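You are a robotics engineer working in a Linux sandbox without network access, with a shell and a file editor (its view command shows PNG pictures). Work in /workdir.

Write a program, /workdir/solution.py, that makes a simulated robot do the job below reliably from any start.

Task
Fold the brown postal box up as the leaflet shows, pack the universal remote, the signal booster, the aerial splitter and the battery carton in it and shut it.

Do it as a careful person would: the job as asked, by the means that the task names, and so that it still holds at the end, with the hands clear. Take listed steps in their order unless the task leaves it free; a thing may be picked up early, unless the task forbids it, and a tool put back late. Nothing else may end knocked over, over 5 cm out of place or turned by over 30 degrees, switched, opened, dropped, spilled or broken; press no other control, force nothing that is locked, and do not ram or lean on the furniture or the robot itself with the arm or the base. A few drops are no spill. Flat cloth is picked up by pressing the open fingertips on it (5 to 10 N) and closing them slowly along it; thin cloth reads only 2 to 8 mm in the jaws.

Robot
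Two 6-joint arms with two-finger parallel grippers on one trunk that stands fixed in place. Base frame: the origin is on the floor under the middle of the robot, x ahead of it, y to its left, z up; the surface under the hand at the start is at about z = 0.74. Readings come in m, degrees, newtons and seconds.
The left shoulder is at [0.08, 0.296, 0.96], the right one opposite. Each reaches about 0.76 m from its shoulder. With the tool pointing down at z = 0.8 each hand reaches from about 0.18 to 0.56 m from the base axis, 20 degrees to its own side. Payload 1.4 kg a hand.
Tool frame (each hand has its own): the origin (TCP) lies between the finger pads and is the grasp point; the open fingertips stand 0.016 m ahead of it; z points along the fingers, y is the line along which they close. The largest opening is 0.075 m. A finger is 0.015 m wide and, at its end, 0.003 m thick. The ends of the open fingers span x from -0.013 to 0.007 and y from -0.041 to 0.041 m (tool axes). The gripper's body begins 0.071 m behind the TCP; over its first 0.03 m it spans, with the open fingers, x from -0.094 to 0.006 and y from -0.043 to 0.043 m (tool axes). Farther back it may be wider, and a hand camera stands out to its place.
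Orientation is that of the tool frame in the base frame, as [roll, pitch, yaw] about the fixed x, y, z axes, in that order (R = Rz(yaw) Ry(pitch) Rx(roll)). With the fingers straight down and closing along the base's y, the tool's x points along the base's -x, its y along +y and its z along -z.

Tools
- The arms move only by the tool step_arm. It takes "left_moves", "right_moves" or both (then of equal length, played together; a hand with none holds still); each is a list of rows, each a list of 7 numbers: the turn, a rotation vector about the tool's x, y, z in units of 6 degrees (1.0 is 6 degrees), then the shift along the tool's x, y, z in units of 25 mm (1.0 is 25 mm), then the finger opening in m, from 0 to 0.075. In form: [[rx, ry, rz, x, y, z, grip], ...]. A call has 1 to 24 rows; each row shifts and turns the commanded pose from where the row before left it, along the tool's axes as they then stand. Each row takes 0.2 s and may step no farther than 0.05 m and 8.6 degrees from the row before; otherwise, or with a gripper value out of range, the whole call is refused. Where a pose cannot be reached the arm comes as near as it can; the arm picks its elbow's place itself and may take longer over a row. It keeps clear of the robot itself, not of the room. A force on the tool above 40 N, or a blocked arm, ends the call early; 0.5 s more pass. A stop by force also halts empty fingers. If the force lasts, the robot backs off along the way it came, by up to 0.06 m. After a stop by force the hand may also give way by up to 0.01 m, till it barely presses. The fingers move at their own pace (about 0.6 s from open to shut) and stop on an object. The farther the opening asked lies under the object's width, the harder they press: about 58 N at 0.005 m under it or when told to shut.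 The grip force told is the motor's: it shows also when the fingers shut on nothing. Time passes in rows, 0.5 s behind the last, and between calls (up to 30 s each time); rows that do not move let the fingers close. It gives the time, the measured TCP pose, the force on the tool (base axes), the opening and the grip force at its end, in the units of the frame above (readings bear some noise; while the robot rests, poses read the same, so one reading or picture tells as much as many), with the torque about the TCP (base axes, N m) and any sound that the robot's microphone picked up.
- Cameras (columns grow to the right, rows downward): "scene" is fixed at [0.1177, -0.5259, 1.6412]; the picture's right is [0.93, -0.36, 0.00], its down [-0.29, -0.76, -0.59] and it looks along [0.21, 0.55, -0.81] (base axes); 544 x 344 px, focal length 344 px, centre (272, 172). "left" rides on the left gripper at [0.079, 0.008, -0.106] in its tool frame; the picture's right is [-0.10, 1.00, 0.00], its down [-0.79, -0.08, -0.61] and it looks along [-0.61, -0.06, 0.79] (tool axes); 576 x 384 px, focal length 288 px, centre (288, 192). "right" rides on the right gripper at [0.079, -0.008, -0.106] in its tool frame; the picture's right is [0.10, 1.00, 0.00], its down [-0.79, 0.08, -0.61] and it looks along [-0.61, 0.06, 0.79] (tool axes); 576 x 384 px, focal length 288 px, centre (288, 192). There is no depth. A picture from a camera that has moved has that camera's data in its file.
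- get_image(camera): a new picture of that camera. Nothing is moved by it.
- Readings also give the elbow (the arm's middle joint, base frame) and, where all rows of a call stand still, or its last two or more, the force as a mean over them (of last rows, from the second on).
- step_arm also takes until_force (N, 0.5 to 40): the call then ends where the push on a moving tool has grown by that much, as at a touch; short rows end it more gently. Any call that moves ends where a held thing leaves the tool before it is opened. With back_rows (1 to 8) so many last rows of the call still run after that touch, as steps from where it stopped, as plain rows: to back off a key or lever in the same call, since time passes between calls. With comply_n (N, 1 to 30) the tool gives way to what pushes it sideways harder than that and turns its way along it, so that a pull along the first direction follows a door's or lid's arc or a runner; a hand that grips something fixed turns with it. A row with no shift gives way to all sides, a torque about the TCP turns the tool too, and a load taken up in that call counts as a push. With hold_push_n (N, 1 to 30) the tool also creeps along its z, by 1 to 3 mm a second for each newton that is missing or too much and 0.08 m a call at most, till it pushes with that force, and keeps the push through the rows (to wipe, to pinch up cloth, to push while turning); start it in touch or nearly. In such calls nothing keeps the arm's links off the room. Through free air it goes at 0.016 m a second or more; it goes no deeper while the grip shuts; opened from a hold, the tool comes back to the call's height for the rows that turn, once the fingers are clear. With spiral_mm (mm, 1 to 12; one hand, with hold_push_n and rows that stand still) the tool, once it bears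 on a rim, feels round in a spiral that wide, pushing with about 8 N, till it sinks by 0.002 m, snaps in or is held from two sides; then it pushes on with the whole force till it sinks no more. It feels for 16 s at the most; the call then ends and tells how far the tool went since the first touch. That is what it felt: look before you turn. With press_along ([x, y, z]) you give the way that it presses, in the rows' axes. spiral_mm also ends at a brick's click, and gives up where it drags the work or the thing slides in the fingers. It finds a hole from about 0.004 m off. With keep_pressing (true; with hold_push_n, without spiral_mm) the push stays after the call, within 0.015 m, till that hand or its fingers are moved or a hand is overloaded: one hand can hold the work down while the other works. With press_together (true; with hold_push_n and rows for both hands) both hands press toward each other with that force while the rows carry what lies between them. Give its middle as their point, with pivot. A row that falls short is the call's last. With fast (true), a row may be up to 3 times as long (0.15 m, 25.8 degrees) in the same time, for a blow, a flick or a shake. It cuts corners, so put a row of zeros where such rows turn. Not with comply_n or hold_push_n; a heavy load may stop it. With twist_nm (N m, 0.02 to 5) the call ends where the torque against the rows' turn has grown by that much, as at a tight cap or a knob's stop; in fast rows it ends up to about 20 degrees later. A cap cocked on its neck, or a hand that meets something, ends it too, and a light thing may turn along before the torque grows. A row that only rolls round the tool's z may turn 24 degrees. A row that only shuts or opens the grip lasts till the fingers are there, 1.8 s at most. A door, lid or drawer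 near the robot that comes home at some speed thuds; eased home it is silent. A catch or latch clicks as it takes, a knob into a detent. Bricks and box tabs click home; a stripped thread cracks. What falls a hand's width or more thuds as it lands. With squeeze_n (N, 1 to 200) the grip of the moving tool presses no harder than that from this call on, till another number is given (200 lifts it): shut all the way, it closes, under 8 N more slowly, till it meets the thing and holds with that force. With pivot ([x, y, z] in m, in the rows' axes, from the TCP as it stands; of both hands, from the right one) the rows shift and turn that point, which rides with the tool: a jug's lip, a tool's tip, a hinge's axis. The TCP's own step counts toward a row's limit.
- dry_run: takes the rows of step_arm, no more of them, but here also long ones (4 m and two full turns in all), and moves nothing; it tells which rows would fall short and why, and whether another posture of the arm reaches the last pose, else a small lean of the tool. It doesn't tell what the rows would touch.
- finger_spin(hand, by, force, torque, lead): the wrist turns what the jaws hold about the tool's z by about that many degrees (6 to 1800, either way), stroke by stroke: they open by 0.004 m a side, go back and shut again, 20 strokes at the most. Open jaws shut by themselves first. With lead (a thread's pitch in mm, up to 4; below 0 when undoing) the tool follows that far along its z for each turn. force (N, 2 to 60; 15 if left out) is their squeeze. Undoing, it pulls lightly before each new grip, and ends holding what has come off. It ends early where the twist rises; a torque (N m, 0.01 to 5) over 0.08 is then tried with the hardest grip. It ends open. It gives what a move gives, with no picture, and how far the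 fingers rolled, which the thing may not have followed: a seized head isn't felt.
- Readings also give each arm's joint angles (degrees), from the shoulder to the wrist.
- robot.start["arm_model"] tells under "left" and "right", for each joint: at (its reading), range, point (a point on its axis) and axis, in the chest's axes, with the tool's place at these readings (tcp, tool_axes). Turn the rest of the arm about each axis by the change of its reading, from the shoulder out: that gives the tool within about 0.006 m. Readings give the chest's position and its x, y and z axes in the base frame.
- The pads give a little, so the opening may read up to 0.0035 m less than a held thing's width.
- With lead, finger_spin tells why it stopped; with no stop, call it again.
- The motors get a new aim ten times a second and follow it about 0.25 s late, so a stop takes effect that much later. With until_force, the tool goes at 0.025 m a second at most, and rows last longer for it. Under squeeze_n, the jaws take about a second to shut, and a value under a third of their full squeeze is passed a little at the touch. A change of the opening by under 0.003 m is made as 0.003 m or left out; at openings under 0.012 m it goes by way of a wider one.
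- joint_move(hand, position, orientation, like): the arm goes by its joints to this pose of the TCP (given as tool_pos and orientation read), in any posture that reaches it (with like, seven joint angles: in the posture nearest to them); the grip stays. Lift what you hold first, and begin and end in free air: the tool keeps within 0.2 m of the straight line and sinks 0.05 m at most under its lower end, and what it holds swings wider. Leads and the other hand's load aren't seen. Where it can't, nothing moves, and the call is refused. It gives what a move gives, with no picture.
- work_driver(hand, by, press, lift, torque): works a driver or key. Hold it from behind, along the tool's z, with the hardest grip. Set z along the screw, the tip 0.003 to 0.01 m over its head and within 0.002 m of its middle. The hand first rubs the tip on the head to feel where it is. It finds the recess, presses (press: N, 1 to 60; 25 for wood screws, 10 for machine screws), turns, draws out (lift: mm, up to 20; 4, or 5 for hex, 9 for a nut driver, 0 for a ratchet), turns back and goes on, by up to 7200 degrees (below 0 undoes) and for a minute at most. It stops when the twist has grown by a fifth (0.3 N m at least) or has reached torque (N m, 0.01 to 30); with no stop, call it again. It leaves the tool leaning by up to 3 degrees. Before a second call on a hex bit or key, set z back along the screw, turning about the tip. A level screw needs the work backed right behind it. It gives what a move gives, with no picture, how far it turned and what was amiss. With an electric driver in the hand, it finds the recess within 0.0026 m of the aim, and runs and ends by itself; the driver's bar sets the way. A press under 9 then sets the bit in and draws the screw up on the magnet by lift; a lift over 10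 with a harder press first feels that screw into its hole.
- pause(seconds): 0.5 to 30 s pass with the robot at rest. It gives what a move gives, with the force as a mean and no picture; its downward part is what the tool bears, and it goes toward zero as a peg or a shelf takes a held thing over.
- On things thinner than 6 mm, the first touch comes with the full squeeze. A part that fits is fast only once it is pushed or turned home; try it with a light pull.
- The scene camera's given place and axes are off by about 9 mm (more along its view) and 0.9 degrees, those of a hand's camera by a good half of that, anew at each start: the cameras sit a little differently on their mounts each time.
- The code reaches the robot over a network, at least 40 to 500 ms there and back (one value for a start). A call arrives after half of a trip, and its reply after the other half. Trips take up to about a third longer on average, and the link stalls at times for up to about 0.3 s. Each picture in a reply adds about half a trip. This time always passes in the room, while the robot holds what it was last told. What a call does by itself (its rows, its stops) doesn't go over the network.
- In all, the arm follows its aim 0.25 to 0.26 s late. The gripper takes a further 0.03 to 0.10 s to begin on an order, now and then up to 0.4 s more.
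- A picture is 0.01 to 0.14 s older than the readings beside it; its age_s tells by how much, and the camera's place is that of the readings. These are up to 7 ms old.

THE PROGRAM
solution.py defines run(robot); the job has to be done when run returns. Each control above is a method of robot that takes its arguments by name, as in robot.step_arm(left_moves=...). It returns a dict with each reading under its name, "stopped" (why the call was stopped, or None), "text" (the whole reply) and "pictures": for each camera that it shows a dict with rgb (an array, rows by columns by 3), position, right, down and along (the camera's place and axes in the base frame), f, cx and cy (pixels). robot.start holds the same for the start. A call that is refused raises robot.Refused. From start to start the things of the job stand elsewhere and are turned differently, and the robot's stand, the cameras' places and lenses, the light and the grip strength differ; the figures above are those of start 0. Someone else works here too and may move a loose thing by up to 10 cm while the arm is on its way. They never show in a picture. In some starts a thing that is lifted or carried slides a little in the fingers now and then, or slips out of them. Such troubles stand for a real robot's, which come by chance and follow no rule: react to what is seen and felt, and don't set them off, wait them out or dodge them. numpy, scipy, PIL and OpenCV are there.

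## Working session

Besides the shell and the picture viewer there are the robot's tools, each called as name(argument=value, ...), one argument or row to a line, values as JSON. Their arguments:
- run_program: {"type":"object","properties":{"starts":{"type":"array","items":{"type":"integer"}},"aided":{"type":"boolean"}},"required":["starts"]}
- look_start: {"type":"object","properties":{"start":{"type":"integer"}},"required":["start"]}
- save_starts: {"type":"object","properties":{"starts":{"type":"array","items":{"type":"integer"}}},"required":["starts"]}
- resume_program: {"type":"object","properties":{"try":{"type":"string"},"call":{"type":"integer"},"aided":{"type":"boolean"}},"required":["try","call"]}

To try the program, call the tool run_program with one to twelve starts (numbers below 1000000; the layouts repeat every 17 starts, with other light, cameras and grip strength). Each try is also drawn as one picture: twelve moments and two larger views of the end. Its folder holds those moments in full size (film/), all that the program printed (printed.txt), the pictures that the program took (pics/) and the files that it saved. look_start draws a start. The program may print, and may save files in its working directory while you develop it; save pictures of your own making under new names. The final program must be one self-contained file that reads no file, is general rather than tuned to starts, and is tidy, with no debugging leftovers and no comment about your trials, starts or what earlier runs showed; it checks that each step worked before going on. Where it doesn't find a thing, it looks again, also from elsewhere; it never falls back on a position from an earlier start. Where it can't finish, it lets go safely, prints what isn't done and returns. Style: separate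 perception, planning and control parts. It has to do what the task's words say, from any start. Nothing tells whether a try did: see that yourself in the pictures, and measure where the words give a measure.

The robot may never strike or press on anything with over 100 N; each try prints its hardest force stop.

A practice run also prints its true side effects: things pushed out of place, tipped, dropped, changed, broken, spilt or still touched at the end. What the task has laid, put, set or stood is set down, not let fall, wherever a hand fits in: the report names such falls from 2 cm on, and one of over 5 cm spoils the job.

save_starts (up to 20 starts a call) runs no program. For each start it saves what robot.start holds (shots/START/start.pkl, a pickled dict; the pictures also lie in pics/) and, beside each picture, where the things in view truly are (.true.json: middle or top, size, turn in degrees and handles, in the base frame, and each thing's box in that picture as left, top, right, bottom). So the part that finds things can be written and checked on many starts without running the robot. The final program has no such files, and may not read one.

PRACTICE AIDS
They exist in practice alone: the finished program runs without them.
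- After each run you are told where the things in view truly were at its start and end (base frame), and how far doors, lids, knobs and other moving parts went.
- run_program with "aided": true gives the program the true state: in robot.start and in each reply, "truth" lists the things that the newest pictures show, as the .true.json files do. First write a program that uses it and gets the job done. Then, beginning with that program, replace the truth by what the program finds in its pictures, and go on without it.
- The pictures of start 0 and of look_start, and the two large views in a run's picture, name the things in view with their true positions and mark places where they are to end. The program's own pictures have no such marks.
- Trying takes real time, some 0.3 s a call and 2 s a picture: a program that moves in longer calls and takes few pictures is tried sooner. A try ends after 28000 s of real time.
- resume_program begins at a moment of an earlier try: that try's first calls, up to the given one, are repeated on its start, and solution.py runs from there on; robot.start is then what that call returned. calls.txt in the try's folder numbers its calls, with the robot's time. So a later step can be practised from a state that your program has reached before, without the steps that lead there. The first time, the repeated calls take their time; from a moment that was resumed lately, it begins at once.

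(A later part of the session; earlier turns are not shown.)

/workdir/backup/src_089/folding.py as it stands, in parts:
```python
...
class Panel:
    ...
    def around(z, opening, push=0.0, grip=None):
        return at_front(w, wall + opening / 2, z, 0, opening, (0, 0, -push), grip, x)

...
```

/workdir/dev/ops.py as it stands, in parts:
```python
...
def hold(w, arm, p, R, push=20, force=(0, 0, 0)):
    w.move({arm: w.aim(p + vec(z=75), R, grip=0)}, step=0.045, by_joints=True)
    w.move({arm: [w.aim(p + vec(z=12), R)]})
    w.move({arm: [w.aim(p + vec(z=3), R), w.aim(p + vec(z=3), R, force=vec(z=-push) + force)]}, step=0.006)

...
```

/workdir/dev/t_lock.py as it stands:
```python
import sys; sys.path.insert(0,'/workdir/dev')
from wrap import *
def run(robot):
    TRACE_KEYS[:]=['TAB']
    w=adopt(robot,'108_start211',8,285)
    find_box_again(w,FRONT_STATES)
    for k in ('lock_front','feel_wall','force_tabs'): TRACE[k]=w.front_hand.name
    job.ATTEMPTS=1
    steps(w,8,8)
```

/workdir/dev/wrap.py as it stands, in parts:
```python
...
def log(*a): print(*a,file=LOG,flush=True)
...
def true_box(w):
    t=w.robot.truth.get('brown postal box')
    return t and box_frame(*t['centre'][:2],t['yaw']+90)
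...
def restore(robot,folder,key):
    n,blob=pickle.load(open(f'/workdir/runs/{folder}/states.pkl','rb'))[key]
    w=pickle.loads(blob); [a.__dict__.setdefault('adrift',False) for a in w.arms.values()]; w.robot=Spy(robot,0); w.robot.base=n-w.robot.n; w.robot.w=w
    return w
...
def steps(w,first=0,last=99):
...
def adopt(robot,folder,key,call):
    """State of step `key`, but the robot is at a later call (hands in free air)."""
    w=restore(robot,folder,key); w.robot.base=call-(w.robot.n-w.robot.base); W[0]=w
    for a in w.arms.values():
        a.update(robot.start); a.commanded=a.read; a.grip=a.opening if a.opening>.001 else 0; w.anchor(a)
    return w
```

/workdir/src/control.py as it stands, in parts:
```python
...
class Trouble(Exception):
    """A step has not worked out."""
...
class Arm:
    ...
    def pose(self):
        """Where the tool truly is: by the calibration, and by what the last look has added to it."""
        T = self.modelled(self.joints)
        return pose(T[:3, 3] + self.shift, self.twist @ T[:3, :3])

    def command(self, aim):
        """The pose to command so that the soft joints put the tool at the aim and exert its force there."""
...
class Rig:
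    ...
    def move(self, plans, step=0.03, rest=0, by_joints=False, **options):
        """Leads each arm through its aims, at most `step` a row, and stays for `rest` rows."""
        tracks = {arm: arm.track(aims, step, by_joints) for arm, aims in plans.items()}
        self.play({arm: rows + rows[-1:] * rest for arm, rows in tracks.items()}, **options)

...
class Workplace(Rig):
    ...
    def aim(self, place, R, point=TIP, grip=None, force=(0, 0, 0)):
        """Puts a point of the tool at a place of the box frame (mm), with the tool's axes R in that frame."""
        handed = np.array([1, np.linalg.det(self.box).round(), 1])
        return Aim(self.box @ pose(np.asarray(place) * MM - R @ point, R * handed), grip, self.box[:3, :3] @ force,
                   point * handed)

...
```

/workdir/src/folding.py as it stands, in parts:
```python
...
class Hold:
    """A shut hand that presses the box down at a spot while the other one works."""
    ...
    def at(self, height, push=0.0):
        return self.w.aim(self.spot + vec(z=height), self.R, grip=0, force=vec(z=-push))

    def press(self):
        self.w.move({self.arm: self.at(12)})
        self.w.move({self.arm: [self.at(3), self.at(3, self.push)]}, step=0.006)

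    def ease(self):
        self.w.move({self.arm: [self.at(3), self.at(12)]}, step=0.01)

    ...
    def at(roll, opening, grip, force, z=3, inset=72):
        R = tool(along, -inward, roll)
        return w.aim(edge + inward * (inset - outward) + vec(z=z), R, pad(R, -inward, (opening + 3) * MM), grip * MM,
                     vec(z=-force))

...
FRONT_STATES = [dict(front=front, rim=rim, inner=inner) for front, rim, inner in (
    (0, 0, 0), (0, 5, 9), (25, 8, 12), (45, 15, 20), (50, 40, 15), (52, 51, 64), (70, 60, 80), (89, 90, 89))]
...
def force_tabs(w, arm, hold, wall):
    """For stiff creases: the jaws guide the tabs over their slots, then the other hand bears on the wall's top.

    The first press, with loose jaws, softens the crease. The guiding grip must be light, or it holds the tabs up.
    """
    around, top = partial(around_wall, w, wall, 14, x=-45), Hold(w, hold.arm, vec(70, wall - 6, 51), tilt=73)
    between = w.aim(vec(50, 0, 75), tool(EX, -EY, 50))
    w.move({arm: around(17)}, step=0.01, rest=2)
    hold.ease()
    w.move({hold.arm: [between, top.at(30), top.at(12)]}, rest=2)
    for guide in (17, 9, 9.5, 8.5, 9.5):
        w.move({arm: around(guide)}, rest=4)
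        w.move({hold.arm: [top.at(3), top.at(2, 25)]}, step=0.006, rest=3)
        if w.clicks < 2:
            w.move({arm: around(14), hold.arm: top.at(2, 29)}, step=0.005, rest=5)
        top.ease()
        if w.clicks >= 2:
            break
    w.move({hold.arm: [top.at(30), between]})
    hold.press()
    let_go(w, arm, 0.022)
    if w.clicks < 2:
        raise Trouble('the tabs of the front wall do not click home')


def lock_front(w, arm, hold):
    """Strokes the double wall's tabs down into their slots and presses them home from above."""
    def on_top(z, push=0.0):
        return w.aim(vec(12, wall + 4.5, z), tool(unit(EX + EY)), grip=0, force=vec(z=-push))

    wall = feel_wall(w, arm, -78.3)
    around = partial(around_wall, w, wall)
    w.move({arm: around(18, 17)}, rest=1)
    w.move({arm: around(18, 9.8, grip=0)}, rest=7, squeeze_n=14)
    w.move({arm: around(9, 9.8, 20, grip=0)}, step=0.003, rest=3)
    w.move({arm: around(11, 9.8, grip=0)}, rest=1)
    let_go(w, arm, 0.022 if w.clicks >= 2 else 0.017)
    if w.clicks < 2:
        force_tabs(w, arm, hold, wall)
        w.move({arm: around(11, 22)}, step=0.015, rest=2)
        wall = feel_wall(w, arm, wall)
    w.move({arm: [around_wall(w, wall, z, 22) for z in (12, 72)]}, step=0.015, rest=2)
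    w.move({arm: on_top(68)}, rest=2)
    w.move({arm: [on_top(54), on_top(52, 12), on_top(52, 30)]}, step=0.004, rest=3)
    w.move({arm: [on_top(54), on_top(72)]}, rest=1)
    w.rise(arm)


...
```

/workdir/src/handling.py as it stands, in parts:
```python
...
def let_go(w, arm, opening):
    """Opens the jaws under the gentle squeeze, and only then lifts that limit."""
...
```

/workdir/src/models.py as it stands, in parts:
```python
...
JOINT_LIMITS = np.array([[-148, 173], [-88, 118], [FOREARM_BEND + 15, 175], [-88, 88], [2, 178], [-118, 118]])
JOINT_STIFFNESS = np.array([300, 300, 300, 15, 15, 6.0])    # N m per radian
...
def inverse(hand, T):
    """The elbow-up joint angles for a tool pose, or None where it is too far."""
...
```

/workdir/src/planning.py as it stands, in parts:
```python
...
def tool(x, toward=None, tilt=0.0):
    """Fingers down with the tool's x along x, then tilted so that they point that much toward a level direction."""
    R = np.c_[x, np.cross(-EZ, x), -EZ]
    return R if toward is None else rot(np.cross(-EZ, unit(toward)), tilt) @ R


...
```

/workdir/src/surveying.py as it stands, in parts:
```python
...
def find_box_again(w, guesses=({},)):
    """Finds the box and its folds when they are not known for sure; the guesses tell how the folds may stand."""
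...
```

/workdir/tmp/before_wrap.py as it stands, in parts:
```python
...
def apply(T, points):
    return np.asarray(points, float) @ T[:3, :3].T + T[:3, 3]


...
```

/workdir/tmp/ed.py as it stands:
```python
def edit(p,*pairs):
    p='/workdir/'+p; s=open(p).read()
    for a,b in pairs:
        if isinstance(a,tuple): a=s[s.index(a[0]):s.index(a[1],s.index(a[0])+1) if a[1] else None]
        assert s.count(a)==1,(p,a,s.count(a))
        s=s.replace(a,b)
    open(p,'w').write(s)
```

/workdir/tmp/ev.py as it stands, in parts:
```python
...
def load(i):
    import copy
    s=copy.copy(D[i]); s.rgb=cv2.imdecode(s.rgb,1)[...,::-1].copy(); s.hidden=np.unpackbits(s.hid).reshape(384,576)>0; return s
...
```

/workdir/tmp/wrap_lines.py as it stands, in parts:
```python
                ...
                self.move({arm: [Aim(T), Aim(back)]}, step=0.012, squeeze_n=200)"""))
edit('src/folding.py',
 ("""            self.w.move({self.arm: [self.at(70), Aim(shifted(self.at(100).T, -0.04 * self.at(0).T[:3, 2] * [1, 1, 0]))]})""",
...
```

resume_program(
  try="107_start211",
  call=285,
  aided=true,
)

```text
start 211: the program ran to its end; ended at 621 s after 104 calls; force stops 0; side effects: none; picture: runs/114_start211/film.png
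truly, at the start (base frame, m): brown postal box middle [0.467, -0.047, 0.741], turned -179.0 degrees; universal remote middle [0.653, 0.247, 0.749], turned -47.0 degrees; brown postal box inside top [0.467, -0.048, 0.743], turned -179.0 degrees; signal booster middle [0.535, -0.536, 0.751], turned 4.0 degrees; aerial splitter middle [0.481, -0.442, 0.748], turned 26.0 degrees; battery carton middle [0.398, 0.268, 0.748], turned 91.0 degrees; brown postal box right lid wing middle [0.354, -0.259, 0.741], turned to 0.0 degrees (shut 90.0, open 0.0); brown postal box right back ear middle [0.342, -0.154, 0.741], turned to 0.0 degrees (shut 90.0, open 0.0); brown postal box lid middle [0.47, -0.254, 0.741], turned to 0.0 degrees (shut 90.0, open 0.0); brown postal box right front ear middle [0.339, 0.059, 0.741], turned to -0.0 degrees (shut 90.0, open 0.0); brown postal box lid flap middle [0.471, -0.35, 0.741], turned to 0.0 degrees (shut 90.0, open 0.0); brown postal box back wall middle [0.468, -0.153, 0.741], turned to -0.0 degrees (shut 90.0, open 0.0); brown postal box right side middle [0.34, -0.048, 0.741], turned to 0.0 degrees (shut 90.0, open 0.0); brown postal box front wall middle [0.465, 0.06, 0.741], turned to -0.0 degrees (shut 90.0, open 0.0); brown postal box wall top middle [0.465, 0.087, 0.741], turned to -0.0 degrees (shut 90.0, open 0.0); brown postal box left lid wing middle [0.585, -0.255, 0.741], turned to 0.0 degrees (shut 90.0, open 0.0)
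truly, at the end (base frame, m): brown postal box middle [0.406, 0.015, 0.742], turned 177.0 degrees; universal remote middle [0.653, 0.247, 0.749], turned -47.0 degrees; brown postal box inside top [0.406, 0.014, 0.743], turned 177.0 degrees; signal booster middle [0.535, -0.536, 0.751], turned 4.0 degrees; aerial splitter middle [0.481, -0.442, 0.748], turned 26.0 degrees; battery carton middle [0.404, 0.299, 0.748], turned 180.0 degrees; brown postal box lid flap middle [0.391, -0.288, 0.742], turned to 0.1 degrees (shut 90.0, open 0.0); brown postal box right lid wing middle [0.28, -0.189, 0.742], turned to 0.1 degrees (shut 90.0, open 0.0); brown postal box lid middle [0.396, -0.192, 0.742], turned to -0.0 degrees (shut 90.0, open 0.0); brown postal box wall top middle [0.411, 0.127, 0.784], turned to 40.0 degrees (shut 90.0, open 0.0); brown postal box right front ear middle [0.337, 0.099, 0.767], turned to 86.5 degrees (shut 90.0, open 0.0); brown postal box inner wall middle [0.41, 0.104, 0.795], turned to 68.0 degrees (shut 90.0, open 0.0); brown postal box front wall middle [0.41, 0.112, 0.761], turned to 51.8 degrees (shut 90.0, open 0.0); brown postal box left lid wing middle [0.512, -0.2, 0.742], turned to 0.1 degrees (shut 90.0, open 0.0); brown postal box right back ear middle [0.328, -0.061, 0.766], turned to 87.0 degrees (shut 90.0, open 0.0); brown postal box back wall middle [0.401, -0.091, 0.742], turned to 0.0 degrees (shut 90.0, open 0.0)
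truly, parts that move: brown postal box right lid wing turns from 90 (shut) to 0 (open) degrees: 0 at the start, 0 to 0.1 on the way, 0.1 at the end; brown postal box right back ear turns from 90 (shut) to 0 (open) degrees: 0 at the start, 0 to 87.2 on the way, 87 at the end; brown postal box lid turns from 90 (shut) to 0 (open) degrees: 0 at the start, 0 to 0.1 on the way, -0 at the end; brown postal box right front ear turns from 90 (shut) to 0 (open) degrees: -0 at the start, -0 to 89.8 on the way, 86.5 at the end; brown postal box lid flap turns from 90 (shut) to 0 (open) degrees: 0 at the start, 0 to 0.1 on the way, 0.1 at the end; brown postal box back wall turns from 90 (shut) to 0 (open) degrees: -0 at the start, -0.2 to 0.5 on the way, 0 at the end; brown postal box right side turns from 90 (shut) to 0 (open) degrees: 0 at the start, 0 to 89.4 on the way, 89 at the end; brown postal box front wall turns from 90 (shut) to 0 (open) degrees: -0 at the start, -0 to 90.3 on the way, 51.8 at the end
FAILED 8 ['[381] folding and locking the front wall: the tabs of the front wall do not click home']
```

```bash
cd /workdir && tmp/fl 114_start211 "force_tabs|lock_front 1[0-9]" | grep -v "/press" | sed -E 's/p\[[^]]*\] //g' | cut -c1-125
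```

```text
 [319] lock_front 11 l F[-1 1 28] o8.5 G38 >> 90.3/65.6/114.3 tab y6.29 z0.98 
 [327] force_tabs 8 l F[-7 1 1] o16.9 >> 89.2/60.4/107.4 tab y16.61 z2.94 
 [331] force_tabs 9 r F[-1 -1 3] o0.0 >> 89.2/60.7/107.3 tab y16.45 z2.87 
 [333] force_tabs 5 l F[-4 2 2] o17.0 >> 89.2/60.7/107.3 tab y16.45 z2.87 
 [335] force_tabs 17 r F[1 0 6] o0.0 >> 89.0/69.3/99.4 tab y16.28 z1.87 
 [337] force_tabs 8 l F[3 -2 2] o14.3 r F[1 -0 12] o0.0 >> 89.4/69.0/103.6 tab y12.88 z1.19 
 [341] force_tabs 5 l F[4 -2 3] o9.5 G4 >> 90.0/69.4/110.5 tab y6.45 z0.59 
 [343] force_tabs 17 r F[-1 -2 9] o0.0 >> 90.0/69.9/110.1 tab y6.39 z0.54 
 [345] force_tabs 8 l F[-0 0 1] o12.5 r F[1 -0 11] o0.0 >> 89.7/66.1/108.8 tab y10.73 z1.21 
 [349] force_tabs 5 l F[4 -2 2] o9.7 G4 >> 90.1/67.0/112.7 tab y6.53 z0.85 
 [351] force_tabs 17 r F[-1 -1 9] o0.0 >> 90.1/67.4/112.3 tab y6.55 z0.80 
 [353] force_tabs 8 l F[5 -2 0] o14.0 r F[1 0 12] o0.0 >> 89.5/65.5/107.5 tab y12.37 z1.51 
 [357] force_tabs 5 l F[-5 3 -0] o9.4 G6 >> 90.0/68.7/111.3 tab y6.34 z0.67 
 [359] force_tabs 17 r F[0 0 8] o0.0 >> 90.0/68.7/111.2 tab y6.42 z0.67 
 [361] force_tabs 8 l F[3 -2 1] o12.6 r F[1 -0 10] o0.0 >> 89.7/65.8/109.3 tab y10.54 z1.23 
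 [365] force_tabs 5 l F[5 -2 0] o9.7 G3 >> 90.1/66.8/112.6 tab y6.78 z0.87 
 [367] force_tabs 17 r F[-0 -1 9] o0.0 >> 90.1/66.7/112.6 tab y6.87 z0.88 
 [369] force_tabs 8 l F[-6 3 -0] o14.2 G2 r F[0 -0 13] o0.0 >> 89.5/64.5/108.2 tab y12.58 z1.65 
 [373] force_tabs 4 r F[-1 -0 -3] o0.0 >> 89.5/64.4/108.2 tab y12.66 z1.67 
```

```bash
cd /workdir && W=200 tmp/lg 114_start211 323 345 | cut -c1-170; echo; grep -h LOOK runs/114_start211/log.txt runs/112_start211/log.txt | cut -c1-130; W=200 tmp/lg 112_start211 329 339 | cut -c1-170; echo; tmp/fl 113_start210 "force_tabs" | sed -n 2,8p | cut -c1-170; python - <<'EOF'
import sys; sys.path.insert(0,'/workdir/src')
from models import *
print(JOINT_LIMITS, JOINT_STIFFNESS)
EOF
ls runs/114_start211/pics/*.png | sed 's/.*\///' | tr '\n' ' '
```

```text
 [323] t535 lock_front/let_go 4 l p[390.9 87.8 29.9] F[3 -2 1] o16.8 >> 89.2/63.7/105.5 tab y15.58 z2.33 
 [325] t536 lock_front/let_go 1 l p[390.9 87.8 29.9] F[3 -2 0] o16.8 >> 89.2/63.7/105.4 tab y15.67 z2.35 
 [327] t538 lock_front/force_tabs 8 l p[439 86.9 33.4] F[-7 1 1] o16.9 >> 89.2/60.4/107.4 tab y16.61 z2.94 
 [329] t540 force_tabs/ease 6 r p[379.8 -7.3 22.7] F[3 1 -2] o0.0 >> 89.2/60.5/107.3 tab y16.61 z2.93 
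 [331] t542 lock_front/force_tabs 9 r p[332.5 85.1 65.2] F[-1 -1 3] o0.0 >> 89.2/60.7/107.3 tab y16.45 z2.87 
 [333] t544 lock_front/force_tabs 5 l p[442.7 89 33] F[-4 2 2] o17.0 >> 89.2/60.7/107.3 tab y16.45 z2.87 
 [335] t548 lock_front/force_tabs 17 r p[322.2 68.6 10.4] F[1 0 6] o0.0 >> 89.0/69.3/99.4 tab y16.28 z1.87 
 [337] t551 lock_front/force_tabs 8 l p[443.1 90 32.7] F[3 -2 2] o14.3 r p[321.9 68.1 9] F[1 -0 12] o0.0 >> 89.4/69.0/103.6 tab y12.88 z1.19 
 [339] t554 force_tabs/ease 10 r p[333.3 85.5 62.7] F[3 1 -3] o0.0 >> 89.3/68.9/103.7 tab y12.87 z1.23 
 [341] t556 lock_front/force_tabs 5 l p[443 90.3 32.2] F[4 -2 3] o9.5 G4 >> 90.0/69.4/110.5 tab y6.45 z0.59 
 [343] t560 lock_front/force_tabs 17 r p[322.8 68.4 10.2] F[-1 -2 9] o0.0 >> 90.0/69.9/110.1 tab y6.39 z0.54 
 [345] t562 lock_front/force_tabs 8 l p[443.9 89.6 32.2] F[-0 0 1] o12.5 r p[322.1 67.6 9.3] F[1 -0 11] o0.0 >> 89.7/66.1/108.8 tab y10.73 z1.21 

  [291] LOOK r sup 262 ag 0 shift [ 0.3 -0.3 -0.5] dbox [-7.6  1.9] boxerr [-3.2  1.5] -0.4 | true bear+=87 side+=88 bear-=87 fear
  [295] LOOK l sup 336 ag 0 shift [0.3 0.1 0.3] dbox [ 0.5 -2.3] boxerr [-2.7 -0.9] -0.1 | true side+=88 fear+=86 inner=67 bear+=8
  [291] LOOK r sup 267 ag 0 shift [ 0.3 -0.3 -0.4] dbox [-7.9  2.3] boxerr [-3.5  1.9] -0.4 | true bear+=87 side+=88 bear-=87 fear
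  [295] LOOK l sup 330 ag 0 shift [0.3 0.1 0.1] dbox [ 0.9 -2.1] boxerr [-2.6 -0.2] -0.2 | true side+=88 fear+=86 inner=67 bear+=8
  [377] LOOK l sup 256 ag 0 shift [-0.3  0.4 -0.1] dbox [-4.7 -0. ] boxerr [-1.3 -1.2] -0.1 | true side+=89 fear+=90 rim=86 bear+=
 [329] t538 force_tabs/ease 6 r p[378.9 -8 22] F[-0 -1 -2] o0.0 >> 89.2/60.2/107.2 tab y16.94 z3.04 
 [331] t541 lock_front/force_tabs 9 r p[332.6 84.5 65.2] F[-2 -1 3] o0.0 >> 89.2/60.4/107.2 tab y16.78 z2.98 
 [333] t543 lock_front/force_tabs 5 l p[443.5 89 33.2] F[-0 -1 1] o8.8 G14 >> 90.1/67.7/112.2 tab y6.38 z0.77 
 [335] t548 lock_front/force_tabs 17 r p[331.5 85.7 59.9] F[2 1 3] o0.0 >> 89.9/73.0/107.2 tab y6.33 z0.20 stopped in row 17 (left hand): the held thing left the tool; th
 [337] t548 lock_front/force_tabs 1 l p[447.1 87.9 32.4] F[-8 2 1] o8.8 G28 r p[329.4 82.6 55.3] F[2 3 15] o0.0 >> 90.2/72.8/107.4 tab y6.32 z0.19 
 [339] t552 lock_front/force_tabs 14 l p[447.1 87.5 32.9] F[-1 0 -0] o13.8 r p[326.3 80.8 46.2] F[-0 -1 30] o0.0 CLICK*2 >> 90.3/82.1/97.0 tab y7.53 z-0.90 

 [280] force_tabs 9 r p[317.4 105.3 63.1] F[-1 -1 2] o0.0 >> 89.6/50.2/116.4 tab y16.97 z4.05 
 [282] force_tabs 5 l p[425.8 127.9 34.5] F[-1 0 2] o9.2 G10 >> 90.5/58.2/120.6 tab y6.86 z1.73 
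 [284] force_tabs 18 r p[316.6 104 61] F[-1 -2 2] o0.0 >> 90.5/59.1/120.4 tab y6.29 z1.64 HL
 [286] force_tabs 13 l p[426 129 33.9] F[-1 2 4] o8.1 G56 r p[310.1 89.5 11.3] F[-2 -4 10] o0.0 >> 90.5/59.0/120.4 tab y6.38 z1.65 
 [288] force_tabs 8 l p[427.1 127 33.6] F[-3 3 4] o13.3 G3 r p[309.7 88.9 9.9] F[-0 -1 13] o0.0 >> 90.1/53.9/118.6 tab y12.13 z2.62 
 [292] force_tabs 5 l p[427.2 128.8 33.3] F[-5 2 3] o8.5 G33 >> 90.6/57.9/121.4 tab y6.40 z1.75 
 [294] force_tabs 18 r p[317.2 105.3 54] F[-2 -3 25] o0.0 >> 90.5/59.4/120.0 tab y6.40 z1.61 
[[-148.    173.  ]
 [ -88.    118.  ]
 [  28.76  175.  ]
 [ -88.     88.  ]
 [   2.    178.  ]
 [-118.    118.  ]] [300. 300. 300.  15.  15.   6.]
334_right.png 338_left.png 353_left.png 355_left.png 357_left.png 359_left.png 361_left.png 364_left.png 366_left.png 368_left.png 370_left.png 372_left.png 374_left.png 376_left.png 378_left.png 380_left.png 382_left.png 384_left.png 386_left.png 389_left.png 391_left.png 393_left.png 395_left.png 397_left.png 399_left.png 401_left.png 403_left.png 405_left.png 407_left.png 409_left.png 412_left.png 414_left.png 416_left.png 418_left.png 420_left.png 422_left.png 424_left.png 426_left.png 428_left.png 
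```

```bash
cd /workdir && cat tmp/sv.py | head -20; python tmp/sv.py 2 0.9 114_start211:332,334 112_start211:332,338 2>&1 | tail -3
```

```text
import sys; sys.path.insert(0,'/workdir/src')
from job import *
import os
if os.path.exists("/workdir/tmp/v.png"): os.remove("/workdir/tmp/v.png")
import pickle
np.set_printoptions(precision=1,suppress=True,linewidth=200)
def shots(run):
    S={s.n:s for s in pickle.load(open(f'/workdir/runs/{run}/shots.pkl','rb'))}
    for s in S.values():
        if s.rgb.ndim==1: s.rgb=cv2.imdecode(s.rgb,1)[...,::-1].copy()
    try: W=state(run,max(pickle.load(open(f'/workdir/runs/{run}/states.pkl','rb'))))
    except Exception: W=None
    for s in S.values():
        if not hasattr(s,'hidden') and s.name in SIDE: s.hidden=filled_in(W.arms[s.name].hidden)
    return S
def state(run,k):
    return pickle.loads(pickle.load(open(f'/workdir/runs/{run}/states.pkl','rb'))[k][1])
def tile(ims,cols,out,scale=1):
    ims=[cv2.resize(i,None,fx=scale,fy=scale,interpolation=cv2.INTER_AREA) for i in ims]
    while len(ims)%cols: ims.append(ims[0]*0)
    im=S[int(n)].rgb.copy(); cv2.putText(im,f'{run[4:]} {n}',(5,18),0,.6,(255,255,0),2); ims.append(im)
       ~^^^^^^^^
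KeyError: 332
```

```bash
cd /workdir && python tmp/sv.py 2 0.9 114_start211:333,335 112_start211:333,339 2>&1 | tail -3
```

```text
(no output)
```

View /workdir/tmp/v.png

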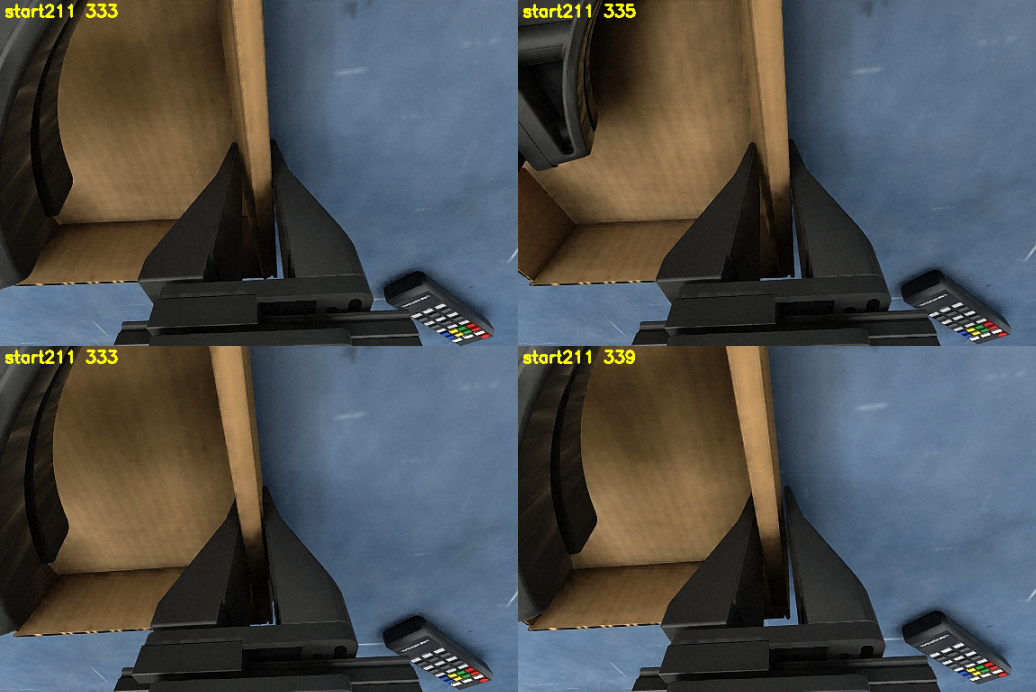

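```bash
cd /workdir && python - <<'EOF'
import sys,pickle; sys.path.insert(0,'/workdir/tmp')
from ed import edit
edit('src/folding.py',('vec(70, wall - 6, 51)','vec(70, wall - 12, 51)'),
('''        if w.clicks < 2:
            w.move({arm: around(14), hold.arm: top.at(2, 29)}, step=0.005, rest=5)
        top.ease()
''','''        if w.clicks < 2:
            w.move({arm: around(14), hold.arm: top.at(2, 29)}, step=0.005, rest=5)
        if apply(hold.arm.pose(), TIP)[2] < TABLE + 0.015:
            raise Trouble('the finger has slipped off the front wall')
        top.ease()
'''))
EOF
python - <<'EOF'
import sys; sys.path.insert(0,'/workdir/src')
from job import *
import pickle
w=pickle.loads(pickle.load(open('/workdir/runs/108_start211/states.pkl','rb'))[8][1])
top=Hold(w,w.lid_hand,vec(70,-90,51),tilt=73); a=w.lid_hand
for h,p in((12,0),(2,0),(2,25),(2,29)):
    T=a.command(top.at(h,p)); print(h,p,(T[:3,3]-[0,0,.74]).round(4)*1000,(apply(T,TIP)-[0,0,.74]).round(4)*1000,inverse(a.name,T).round(1))
EOF
```

```text
12 0 [322.2  89.4  66.8] [322.  104.7  62.2] [ 36.7  52.1 120.7 -56.   38.9  69.5]
2 0 [322.1  89.3  56.7] [321.9 104.6  52.1] [ 36.7  54.2 120.  -57.5  38.9  69.5]
2 25 [311.9  65.6  -5.3] [312.2  79.5 -13.1] [ 36.7  56.2 121.1 -44.9  46.2  59.4]
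2 29 [309.   60.4 -14.9] [309.3  74.1 -23.2] [ 36.7  56.6 121.2 -42.9  47.4  57.8]
```

resume_program(
  try="107_start211",
  call=285,
  aided=true,
)

```text
start 211: the program ran to its end; ended at 568 s after 63 calls; force stops 0; side effects: none; picture: runs/115_start211/film.png
truly, at the start (base frame, m): brown postal box middle [0.467, -0.047, 0.741], turned -179.0 degrees; universal remote middle [0.653, 0.247, 0.749], turned -47.0 degrees; brown postal box inside top [0.467, -0.048, 0.743], turned -179.0 degrees; signal booster middle [0.535, -0.536, 0.751], turned 4.0 degrees; aerial splitter middle [0.481, -0.442, 0.748], turned 26.0 degrees; battery carton middle [0.398, 0.268, 0.748], turned 91.0 degrees; brown postal box right lid wing middle [0.354, -0.259, 0.741], turned to 0.0 degrees (shut 90.0, open 0.0); brown postal box right back ear middle [0.342, -0.154, 0.741], turned to 0.0 degrees (shut 90.0, open 0.0); brown postal box lid middle [0.47, -0.254, 0.741], turned to 0.0 degrees (shut 90.0, open 0.0); brown postal box right front ear middle [0.339, 0.059, 0.741], turned to -0.0 degrees (shut 90.0, open 0.0); brown postal box lid flap middle [0.471, -0.35, 0.741], turned to 0.0 degrees (shut 90.0, open 0.0); brown postal box back wall middle [0.468, -0.153, 0.741], turned to -0.0 degrees (shut 90.0, open 0.0); brown postal box right side middle [0.34, -0.048, 0.741], turned to 0.0 degrees (shut 90.0, open 0.0); brown postal box front wall middle [0.465, 0.06, 0.741], turned to -0.0 degrees (shut 90.0, open 0.0); brown postal box wall top middle [0.465, 0.087, 0.741], turned to -0.0 degrees (shut 90.0, open 0.0); brown postal box left lid wing middle [0.585, -0.255, 0.741], turned to 0.0 degrees (shut 90.0, open 0.0)
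truly, at the end (base frame, m): brown postal box middle [0.397, 0.009, 0.742], turned 177.0 degrees; universal remote middle [0.653, 0.247, 0.749], turned -47.0 degrees; brown postal box inside top [0.397, 0.008, 0.743], turned 177.0 degrees; signal booster middle [0.535, -0.536, 0.751], turned 4.0 degrees; aerial splitter middle [0.481, -0.442, 0.748], turned 26.0 degrees; battery carton middle [0.404, 0.299, 0.748], turned 180.0 degrees; brown postal box lid flap middle [0.379, -0.294, 0.742], turned to 0.1 degrees (shut 90.0, open 0.0); brown postal box right lid wing middle [0.269, -0.194, 0.742], turned to 0.1 degrees (shut 90.0, open 0.0); brown postal box lid middle [0.385, -0.198, 0.741], turned to 0.0 degrees (shut 90.0, open 0.0); brown postal box wall top middle [0.404, 0.121, 0.783], turned to 40.0 degrees (shut 90.0, open 0.0); brown postal box right front ear middle [0.328, 0.095, 0.768], turned to 84.0 degrees (shut 90.0, open 0.0); brown postal box inner wall middle [0.402, 0.098, 0.795], turned to 68.2 degrees (shut 90.0, open 0.0); brown postal box left lid wing middle [0.501, -0.208, 0.742], turned to 0.1 degrees (shut 90.0, open 0.0); brown postal box right back ear middle [0.314, -0.074, 0.768], turned to 68.8 degrees (shut 90.0, open 0.0); brown postal box front wall middle [0.403, 0.106, 0.761], turned to 51.6 degrees (shut 90.0, open 0.0); brown postal box back wall middle [0.391, -0.097, 0.742], turned to -0.0 degrees (shut 90.0, open 0.0)
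truly, parts that move: brown postal box right lid wing turns from 90 (shut) to 0 (open) degrees: 0 at the start, 0 to 0.1 on the way, 0.1 at the end; brown postal box right back ear turns from 90 (shut) to 0 (open) degrees: 0 at the start, 0 to 87.2 on the way, 68.8 at the end; brown postal box lid turns from 90 (shut) to 0 (open) degrees: 0 at the start, 0 to 0 on the way, 0 at the end; brown postal box right front ear turns from 90 (shut) to 0 (open) degrees: -0 at the start, -0 to 89.8 on the way, 84 at the end; brown postal box lid flap turns from 90 (shut) to 0 (open) degrees: 0 at the start, 0 to 0.1 on the way, 0.1 at the end; brown postal box back wall turns from 90 (shut) to 0 (open) degrees: -0 at the start, -0 to -0 on the way, -0 at the end; brown postal box right side turns from 90 (shut) to 0 (open) degrees: 0 at the start, 0 to 89.3 on the way, 85.8 at the end; brown postal box front wall turns from 90 (shut) to 0 (open) degrees: -0 at the start, -0 to 90.3 on the way, 51.6 at the end
FAILED 8 ['[338] folding and locking the front wall: the finger has slipped off the front wall']
```

```bash
cd /workdir && tmp/fl 115_start211 "force_tabs|lock_front 1[0-9]|TROUB" | grep -v "/press" | cut -c1-160
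```

```text
 [320] lock_front 11 l p[390.9 91.2 20.7] F[-0 -1 14] o9.1 G12 >> 90.2/66.0/113.8 tab y6.39 z0.94 
 [328] force_tabs 8 l p[438.8 86.7 34.3] F[-8 2 0] o17.2 >> 89.1/60.2/106.8 tab y17.28 z3.15 
 [332] force_tabs 10 r p[330.7 89.9 62.5] F[-2 -2 3] o0.0 >> 89.2/61.0/106.9 tab y16.56 z2.86 
 [334] force_tabs 5 l p[443.2 89.9 33.7] F[-2 2 3] o17.4 >> 89.2/61.0/106.9 tab y16.56 z2.86 
 [336] force_tabs 17 r p[323 73.6 9.6] F[-0 -2 12] o0.0 >> 89.0/69.2/99.5 tab y16.28 z1.88 
 [338] force_tabs 8 l p[443.6 91.4 33.6] F[-3 1 1] o13.7 G2 r p[321.8 72.6 8] F[3 -0 14] o0.0 >> 89.5/68.8/105.2 tab y11.64 z1.04 
TROUBLE folding and locking the front wall: the finger has slipped off the front wall [('fold_front', 439), ('lock_front', 413)]
```

```bash
cd /workdir && cat > solution.py <<'EOF'
import sys; sys.path.insert(0,'/workdir/dev')
from wrap import *
import folding
def force_tabs(w, arm, hold, wall):
    around, top = partial(around_wall, w, wall, 14, x=-45), Hold(w, hold.arm, vec(70, wall - 12, 51), tilt=73)
    between = w.aim(vec(50, 0, 75), tool(EX, -EY, 50))
    w.move({arm: around(17)}, step=0.01, rest=2)
    hold.ease()
    TRACE['lock_front']=hold.arm.name
    w.move({hold.arm: [between, top.at(30), top.at(12)]}, rest=2)
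    for h,p in ((3,0),(2,8),(2,14),(2,19),(2,22),(2,25),(2,28)):
        w.move({hold.arm: top.at(h,p)}, step=0.006, rest=3)
        T=inv(w.box)@hold.arm.pose(); tb=true_box(w)
        log('   force_tabs',h,p,'tip',apply(T,TIP)/MM,'axis',T[:3,2]*100,'wall %.1f'%wall,'box',(inv(w.box)@w.gauge@tb)[:2,3]/MM)
    raise Trouble('end of test %d'%w.clicks)
folding.force_tabs=force_tabs
def run(robot):
    TRACE_KEYS[:]=['TAB']
    w=adopt(robot,'108_start211',8,285)
    find_box_again(w,FRONT_STATES)
    job.ATTEMPTS=1
    steps(w,8,8)
EOF
```

```text
(no output)
```

resume_program(
  try="107_start211",
  call=285,
  aided=true,
)

```text
start 211: the program ran to its end; ended at 569 s after 57 calls; force stops 0; side effects: none; picture: runs/116_start211/film.png
truly, at the start (base frame, m): brown postal box middle [0.467, -0.047, 0.741], turned -179.0 degrees; universal remote middle [0.653, 0.247, 0.749], turned -47.0 degrees; brown postal box inside top [0.467, -0.048, 0.743], turned -179.0 degrees; signal booster middle [0.535, -0.536, 0.751], turned 4.0 degrees; aerial splitter middle [0.481, -0.442, 0.748], turned 26.0 degrees; battery carton middle [0.398, 0.268, 0.748], turned 91.0 degrees; brown postal box right lid wing middle [0.354, -0.259, 0.741], turned to 0.0 degrees (shut 90.0, open 0.0); brown postal box right back ear middle [0.342, -0.154, 0.741], turned to 0.0 degrees (shut 90.0, open 0.0); brown postal box lid middle [0.47, -0.254, 0.741], turned to 0.0 degrees (shut 90.0, open 0.0); brown postal box right front ear middle [0.339, 0.059, 0.741], turned to -0.0 degrees (shut 90.0, open 0.0); brown postal box lid flap middle [0.471, -0.35, 0.741], turned to 0.0 degrees (shut 90.0, open 0.0); brown postal box back wall middle [0.468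, -0.153, 0.741], turned to -0.0 degrees (shut 90.0, open 0.0); brown postal box right side middle [0.34, -0.048, 0.741], turned to 0.0 degrees (shut 90.0, open 0.0); brown postal box front wall middle [0.465, 0.06, 0.741], turned to -0.0 degrees (shut 90.0, open 0.0); brown postal box wall top middle [0.465, 0.087, 0.741], turned to -0.0 degrees (shut 90.0, open 0.0); brown postal box left lid wing middle [0.585, -0.255, 0.741], turned to 0.0 degrees (shut 90.0, open 0.0)
truly, at the end (base frame, m): brown postal box middle [0.398, -0.041, 0.742], turned 179.0 degrees; universal remote middle [0.653, 0.247, 0.749], turned -47.0 degrees; brown postal box inside top [0.398, -0.042, 0.743], turned 179.0 degrees; signal booster middle [0.535, -0.536, 0.751], turned 4.0 degrees; aerial splitter middle [0.481, -0.442, 0.748], turned 26.0 degrees; battery carton middle [0.404, 0.299, 0.748], turned 180.0 degrees; brown postal box right lid wing middle [0.28, -0.25, 0.742], turned to 0.1 degrees (shut 90.0, open 0.0); brown postal box lid flap middle [0.395, -0.345, 0.742], turned to 0.1 degrees (shut 90.0, open 0.0); brown postal box lid middle [0.396, -0.248, 0.741], turned to 0.0 degrees (shut 90.0, open 0.0); brown postal box right back ear middle [0.323, -0.119, 0.766], turned to 87.1 degrees (shut 90.0, open 0.0); brown postal box back wall middle [0.397, -0.147, 0.741], turned to -0.0 degrees (shut 90.0, open 0.0); brown postal box left lid wing middle [0.512, -0.253, 0.742], turned to 0.1 degrees (shut 90.0, open 0.0); brown postal box left back ear middle [0.473, -0.121, 0.768], turned to 87.1 degrees (shut 90.0, open 0.0); brown postal box wall top middle [0.4, 0.071, 0.784], turned to 45.8 degrees (shut 90.0, open 0.0); brown postal box right side middle [0.297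, -0.04, 0.766], turned to 88.9 degrees (shut 90.0, open 0.0); brown postal box inner wall middle [0.4, 0.047, 0.793], turned to 68.3 degrees (shut 90.0, open 0.0)
truly, parts that move: brown postal box right lid wing turns from 90 (shut) to 0 (open) degrees: 0 at the start, 0 to 0.1 on the way, 0.1 at the end; brown postal box right back ear turns from 90 (shut) to 0 (open) degrees: 0 at the start, 0 to 87.2 on the way, 87.1 at the end; brown postal box lid turns from 90 (shut) to 0 (open) degrees: 0 at the start, 0 to 0 on the way, 0 at the end; brown postal box right front ear turns from 90 (shut) to 0 (open) degrees: -0 at the start, -0 to 89.8 on the way, 86.5 at the end; brown postal box lid flap turns from 90 (shut) to 0 (open) degrees: 0 at the start, 0 to 0.1 on the way, 0.1 at the end; brown postal box back wall turns from 90 (shut) to 0 (open) degrees: -0 at the start, -0 to -0 on the way, -0 at the end; brown postal box right side turns from 90 (shut) to 0 (open) degrees: 0 at the start, 0 to 89.4 on the way, 88.9 at the end; brown postal box front wall turns from 90 (shut) to 0 (open) degrees: -0 at the start, -0 to 90.4 on the way, 51.9 at the end
FAILED 8 ['[334] folding and locking the front wall: end of test 0']
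```

```bash
cd /workdir && tmp/fl 116_start211 "force_tabs|>>" | cut -c1-160; python tmp/sv.py 3 0.7 116_start211:$(grep ">>" runs/116_start211/log.txt | sed -E 's/^ *\[([0-9]+)\].*/\1/' | sed -n '2p;3p;5p;6p;7p;8p' | paste -sd,)
```

```text
 [320] lock_front 10 r p[332.3 91.2 65.8] F[-2 -1 2] o0.0 >> 89.1/60.3/107.1 tab y16.94 z3.06 
 [322] lock_front 5 r p[332.4 92.6 61.9] F[-2 -2 6] o0.0 >> 89.1/60.3/107.0 tab y17.03 z3.08 
 force_tabs 3 0 tip [70.2 -90.6 58.3] axis [0.5 -95.9 -28.4] wall -78.1 box [-1.3 -0.5]
 [324] lock_front 7 r p[331.7 91.9 59.6] F[2 1 9] o0.0 >> 89.1/66.4/101.5 tab y16.85 z2.32 
 force_tabs 2 8 tip [70.8 -89.9 56] axis [0.2 -95.9 -28.2] wall -78.1 box [-1.3 -0.5]
 [326] lock_front 6 r p[330.7 91.1 56.8] F[1 1 16] o0.0 >> 88.9/72.1/96.2 tab y16.74 z1.67 
 force_tabs 2 14 tip [71.8 -89.1 53.2] axis [0.4 -95.8 -28.5] wall -78.1 box [-1.3 -0.5]
 [328] lock_front 6 r p[329.8 89.5 54.3] F[-1 -2 21] o0.0 >> 88.8/77.7/90.8 tab y16.75 z1.02 
 force_tabs 2 19 tip [72.7 -87.5 50.7] axis [0.7 -95.8 -28.7] wall -78.1 box [-1.3 -0.5]
 [330] lock_front 5 r p[328.4 89.6 53.3] F[0 -0 22] o0.0 >> 88.8/77.8/90.6 tab y16.84 z1.03 
 force_tabs 2 22 tip [74.1 -87.6 49.7] axis [0.9 -95.8 -28.8] wall -78.1 box [-1.3 -0.5]
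 [332] lock_front 5 r p[328.6 89 52.1] F[0 -0 26] o0.0 >> 88.8/78.0/90.4 tab y16.85 z1.00 
 force_tabs 2 25 tip [73.9 -87 48.5] axis [1.2 -95.7 -29] wall -78.1 box [-1.3 -0.5]
 [334] lock_front 5 r p[327.2 88 48] F[-2 -2 27] o0.0 >> 88.8/78.1/90.3 tab y16.85 z0.99 
 force_tabs 2 28 tip [75.3 -85.9 44.3] axis [1.4 -95.4 -30] wall -78.1 box [-1.3 -0.5]
```

View /workdir/tmp/v.png

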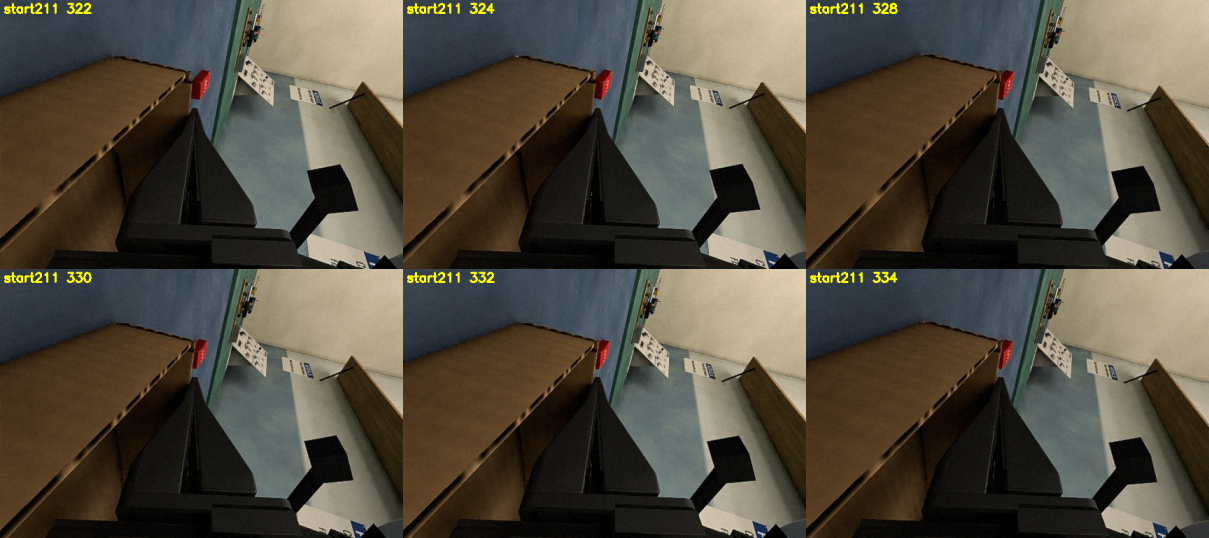

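```bash
cd /workdir && python - <<'EOF'
import sys,pickle; sys.path.insert(0,'/workdir/tmp')
from ed import edit
edit('src/folding.py',(('def force_tabs','def lock_front'),'''def force_tabs(w, arm, hold, wall):
    """For stiff creases: the jaws guide the tabs over their slots, then the other hand bears on the wall's top.

    The first press, with loose jaws, softens the crease. The guiding grip must be light, or it holds the tabs up.
    """
    around = partial(around_wall, w, wall, 14, x=-45)
    top, between = Hold(w, hold.arm, vec(70, wall - 9, 51), tilt=73, push=18), w.aim(vec(50, 0, 75), tool(EX, -EY, 50))
    w.move({arm: around(17)}, step=0.01, rest=2)
    hold.ease()
    w.move({hold.arm: [between, top.at(30)]}, rest=2)
    for guide in (None, 9, 9.5, 8.5, 9.5):
        if guide:
            w.move({arm: around(guide)}, rest=4)
        top.press()
        for opening, push in ((guide, 22), (guide, 26), (14, 29)):
            if guide and w.clicks < 2:
                w.move({arm: around(opening), hold.arm: top.at(2, push)}, step=0.005, rest=4)
        if apply(hold.arm.pose(), TIP)[2] < TABLE + 0.015:
            raise Trouble('the finger has slipped off the front wall')
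        top.ease()
        if w.clicks >= 2:
            break
    w.move({hold.arm: [top.at(30), between]})
    hold.press()
    let_go(w, arm, 0.022)
    if w.clicks < 2:
        raise Trouble('the tabs of the front wall do not click home')


'''))
EOF
awk 'length>120' src/*.py; cp dev/t_lock.py solution.py
```

```text
(no output)
```

resume_program(
  try="107_start211",
  call=285,
  aided=true,
)

```text
start 211: the program ran to its end; ended at 596 s after 96 calls; force stops 0; side effects: none; picture: runs/117_start211/film.png
truly, at the start (base frame, m): brown postal box middle [0.467, -0.047, 0.741], turned -179.0 degrees; universal remote middle [0.653, 0.247, 0.749], turned -47.0 degrees; brown postal box inside top [0.467, -0.048, 0.743], turned -179.0 degrees; signal booster middle [0.535, -0.536, 0.751], turned 4.0 degrees; aerial splitter middle [0.481, -0.442, 0.748], turned 26.0 degrees; battery carton middle [0.398, 0.268, 0.748], turned 91.0 degrees; brown postal box right lid wing middle [0.354, -0.259, 0.741], turned to 0.0 degrees (shut 90.0, open 0.0); brown postal box right back ear middle [0.342, -0.154, 0.741], turned to 0.0 degrees (shut 90.0, open 0.0); brown postal box lid middle [0.47, -0.254, 0.741], turned to 0.0 degrees (shut 90.0, open 0.0); brown postal box right front ear middle [0.339, 0.059, 0.741], turned to -0.0 degrees (shut 90.0, open 0.0); brown postal box lid flap middle [0.471, -0.35, 0.741], turned to 0.0 degrees (shut 90.0, open 0.0); brown postal box back wall middle [0.468, -0.153, 0.741], turned to -0.0 degrees (shut 90.0, open 0.0); brown postal box right side middle [0.34, -0.048, 0.741], turned to 0.0 degrees (shut 90.0, open 0.0); brown postal box front wall middle [0.465, 0.06, 0.741], turned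 to -0.0 degrees (shut 90.0, open 0.0); brown postal box wall top middle [0.465, 0.087, 0.741], turned to -0.0 degrees (shut 90.0, open 0.0); brown postal box left lid wing middle [0.585, -0.255, 0.741], turned to 0.0 degrees (shut 90.0, open 0.0)
truly, at the end (base frame, m): brown postal box middle [0.406, 0.01, 0.742], turned 179.0 degrees; universal remote middle [0.653, 0.247, 0.749], turned -47.0 degrees; brown postal box inside top [0.406, 0.009, 0.743], turned 179.0 degrees; signal booster middle [0.535, -0.536, 0.751], turned 4.0 degrees; aerial splitter middle [0.481, -0.442, 0.748], turned 26.0 degrees; battery carton middle [0.404, 0.299, 0.748], turned 180.0 degrees; brown postal box lid flap middle [0.399, -0.294, 0.742], turned to 0.1 degrees (shut 90.0, open 0.0); brown postal box right lid wing middle [0.285, -0.197, 0.742], turned to 0.1 degrees (shut 90.0, open 0.0); brown postal box lid middle [0.401, -0.197, 0.741], turned to -0.0 degrees (shut 90.0, open 0.0); brown postal box wall top middle [0.408, 0.089, 0.791], turned to 89.4 degrees (shut 90.0, open 0.0); brown postal box right back ear middle [0.33, -0.068, 0.766], turned to 87.0 degrees (shut 90.0, open 0.0); brown postal box left lid wing middle [0.517, -0.203, 0.742], turned to 0.1 degrees (shut 90.0, open 0.0); brown postal box front wall middle [0.408, 0.092, 0.766], turned to 89.4 degrees (shut 90.0, open 0.0); brown postal box back wall middle [0.404, -0.096, 0.742], turned to 0.0 degrees (shut 90.0, open 0.0); brown postal box inner wall middle [0.408, 0.085, 0.767], turned to 89.7 degrees (shut 90.0, open 0.0); brown postal box left back ear middle [0.479, -0.071, 0.766], turned to 87.0 degrees (shut 90.0, open 0.0)
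truly, parts that move: brown postal box right lid wing turns from 90 (shut) to 0 (open) degrees: 0 at the start, 0 to 0.1 on the way, 0.1 at the end; brown postal box right back ear turns from 90 (shut) to 0 (open) degrees: 0 at the start, 0 to 87.2 on the way, 87 at the end; brown postal box lid turns from 90 (shut) to 0 (open) degrees: 0 at the start, 0 to 0 on the way, -0 at the end; brown postal box right front ear turns from 90 (shut) to 0 (open) degrees: -0 at the start, -0 to 90 on the way, 89.6 at the end; brown postal box lid flap turns from 90 (shut) to 0 (open) degrees: 0 at the start, 0 to 0.1 on the way, 0.1 at the end; brown postal box back wall turns from 90 (shut) to 0 (open) degrees: -0 at the start, -0 to -0 on the way, 0 at the end; brown postal box right side turns from 90 (shut) to 0 (open) degrees: 0 at the start, 0 to 89.4 on the way, 89.2 at the end; brown postal box front wall turns from 90 (shut) to 0 (open) degrees: -0 at the start, -0 to 90.5 on the way, 89.4 at the end
OK 8 [] bear+=87 side+=89 bear-=87 fear+=90 inner=90 rim=89 front=89 side-=89
```

```bash
cd /workdir && tmp/fl 117_start211 "force_tabs|lock_front 1[0-9]|TROUB" | cut -c1-150; cat > solution.py <<'EOF'
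import sys; sys.path.insert(0,'/workdir/dev')
from wrap import *
import folding
_around=folding.around_wall
folding.around_wall=lambda w,wall,z,opening,push=0.0,grip=None,x=12:_around(w,wall,z+9*(push>0),opening,0.0,grip,x)
def run(robot):
    job.ATTEMPTS=2; TRACE_KEYS[:]=['TAB']
    w=restore(robot,'113_start210',8)
    for k in ('lock_front','force_tabs'): TRACE[k]=w.front_hand.name
    steps(w,8,8)
EOF
```

```text
 [319] lock_front 11 l p[391.3 90.9 20.1] F[-1 0 14] o9.1 G12 >> 90.2/66.5/113.4 tab y6.33 z0.89 
 [327] force_tabs 8 l p[439.4 86.4 33.8] F[-7 2 1] o17.3 >> 89.1/60.4/106.8 tab y17.12 z3.09 
 [331] force_tabs 8 r p[332.9 88.3 83.5] F[-1 -1 3] o0.0 >> 89.1/60.6/106.7 tab y17.05 z3.05 
 [333] force_tabs/press 1 r p[330.8 87.7 64.5] F[-1 -1 2] o0.0 >> 89.1/60.6/106.7 tab y17.05 z3.05 
 [335] force_tabs/press 11 r p[329.6 87 55.1] F[-1 -2 20] o0.0 >> 88.8/76.8/91.5 tab y16.90 z1.16 
 [339] force_tabs 5 l p[445.2 88.7 33.4] F[-6 2 1] o9.4 G3 >> 90.0/68.3/111.5 tab y6.50 z0.71 
 [341] force_tabs/press 1 r p[331.8 88.9 67] F[2 2 -4] o0.0 >> 90.0/68.3/111.5 tab y6.50 z0.71 
 [343] force_tabs/press 11 r p[329.7 86.4 54.9] F[-0 -0 19] o0.0 CLICK*2 >> 89.6/80.6/99.8 tab y6.36 z-0.64 
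 [347] force_tabs 4 r p[356.3 10.5 89.5] F[0 -0 -4] o0.0 >> 89.6/80.6/99.8 tab y6.36 z-0.64 
 [349] force_tabs/press 3 r p[382.6 -4 30.1] F[-2 -1 1] o0.0 >> 89.6/80.6/99.8 tab y6.36 z-0.64 
 [351] force_tabs/press 9 r p[376 -11.3 13] F[-2 -3 23] o0.0 >> 89.6/80.6/99.8 tab y6.36 z-0.64 
 [369] lock_front 15 l p[384.4 85.5 63.2] F[-1 1 28] o0.0 >> 90.5/89.4/89.8 tab y7.49 z-1.79 
```

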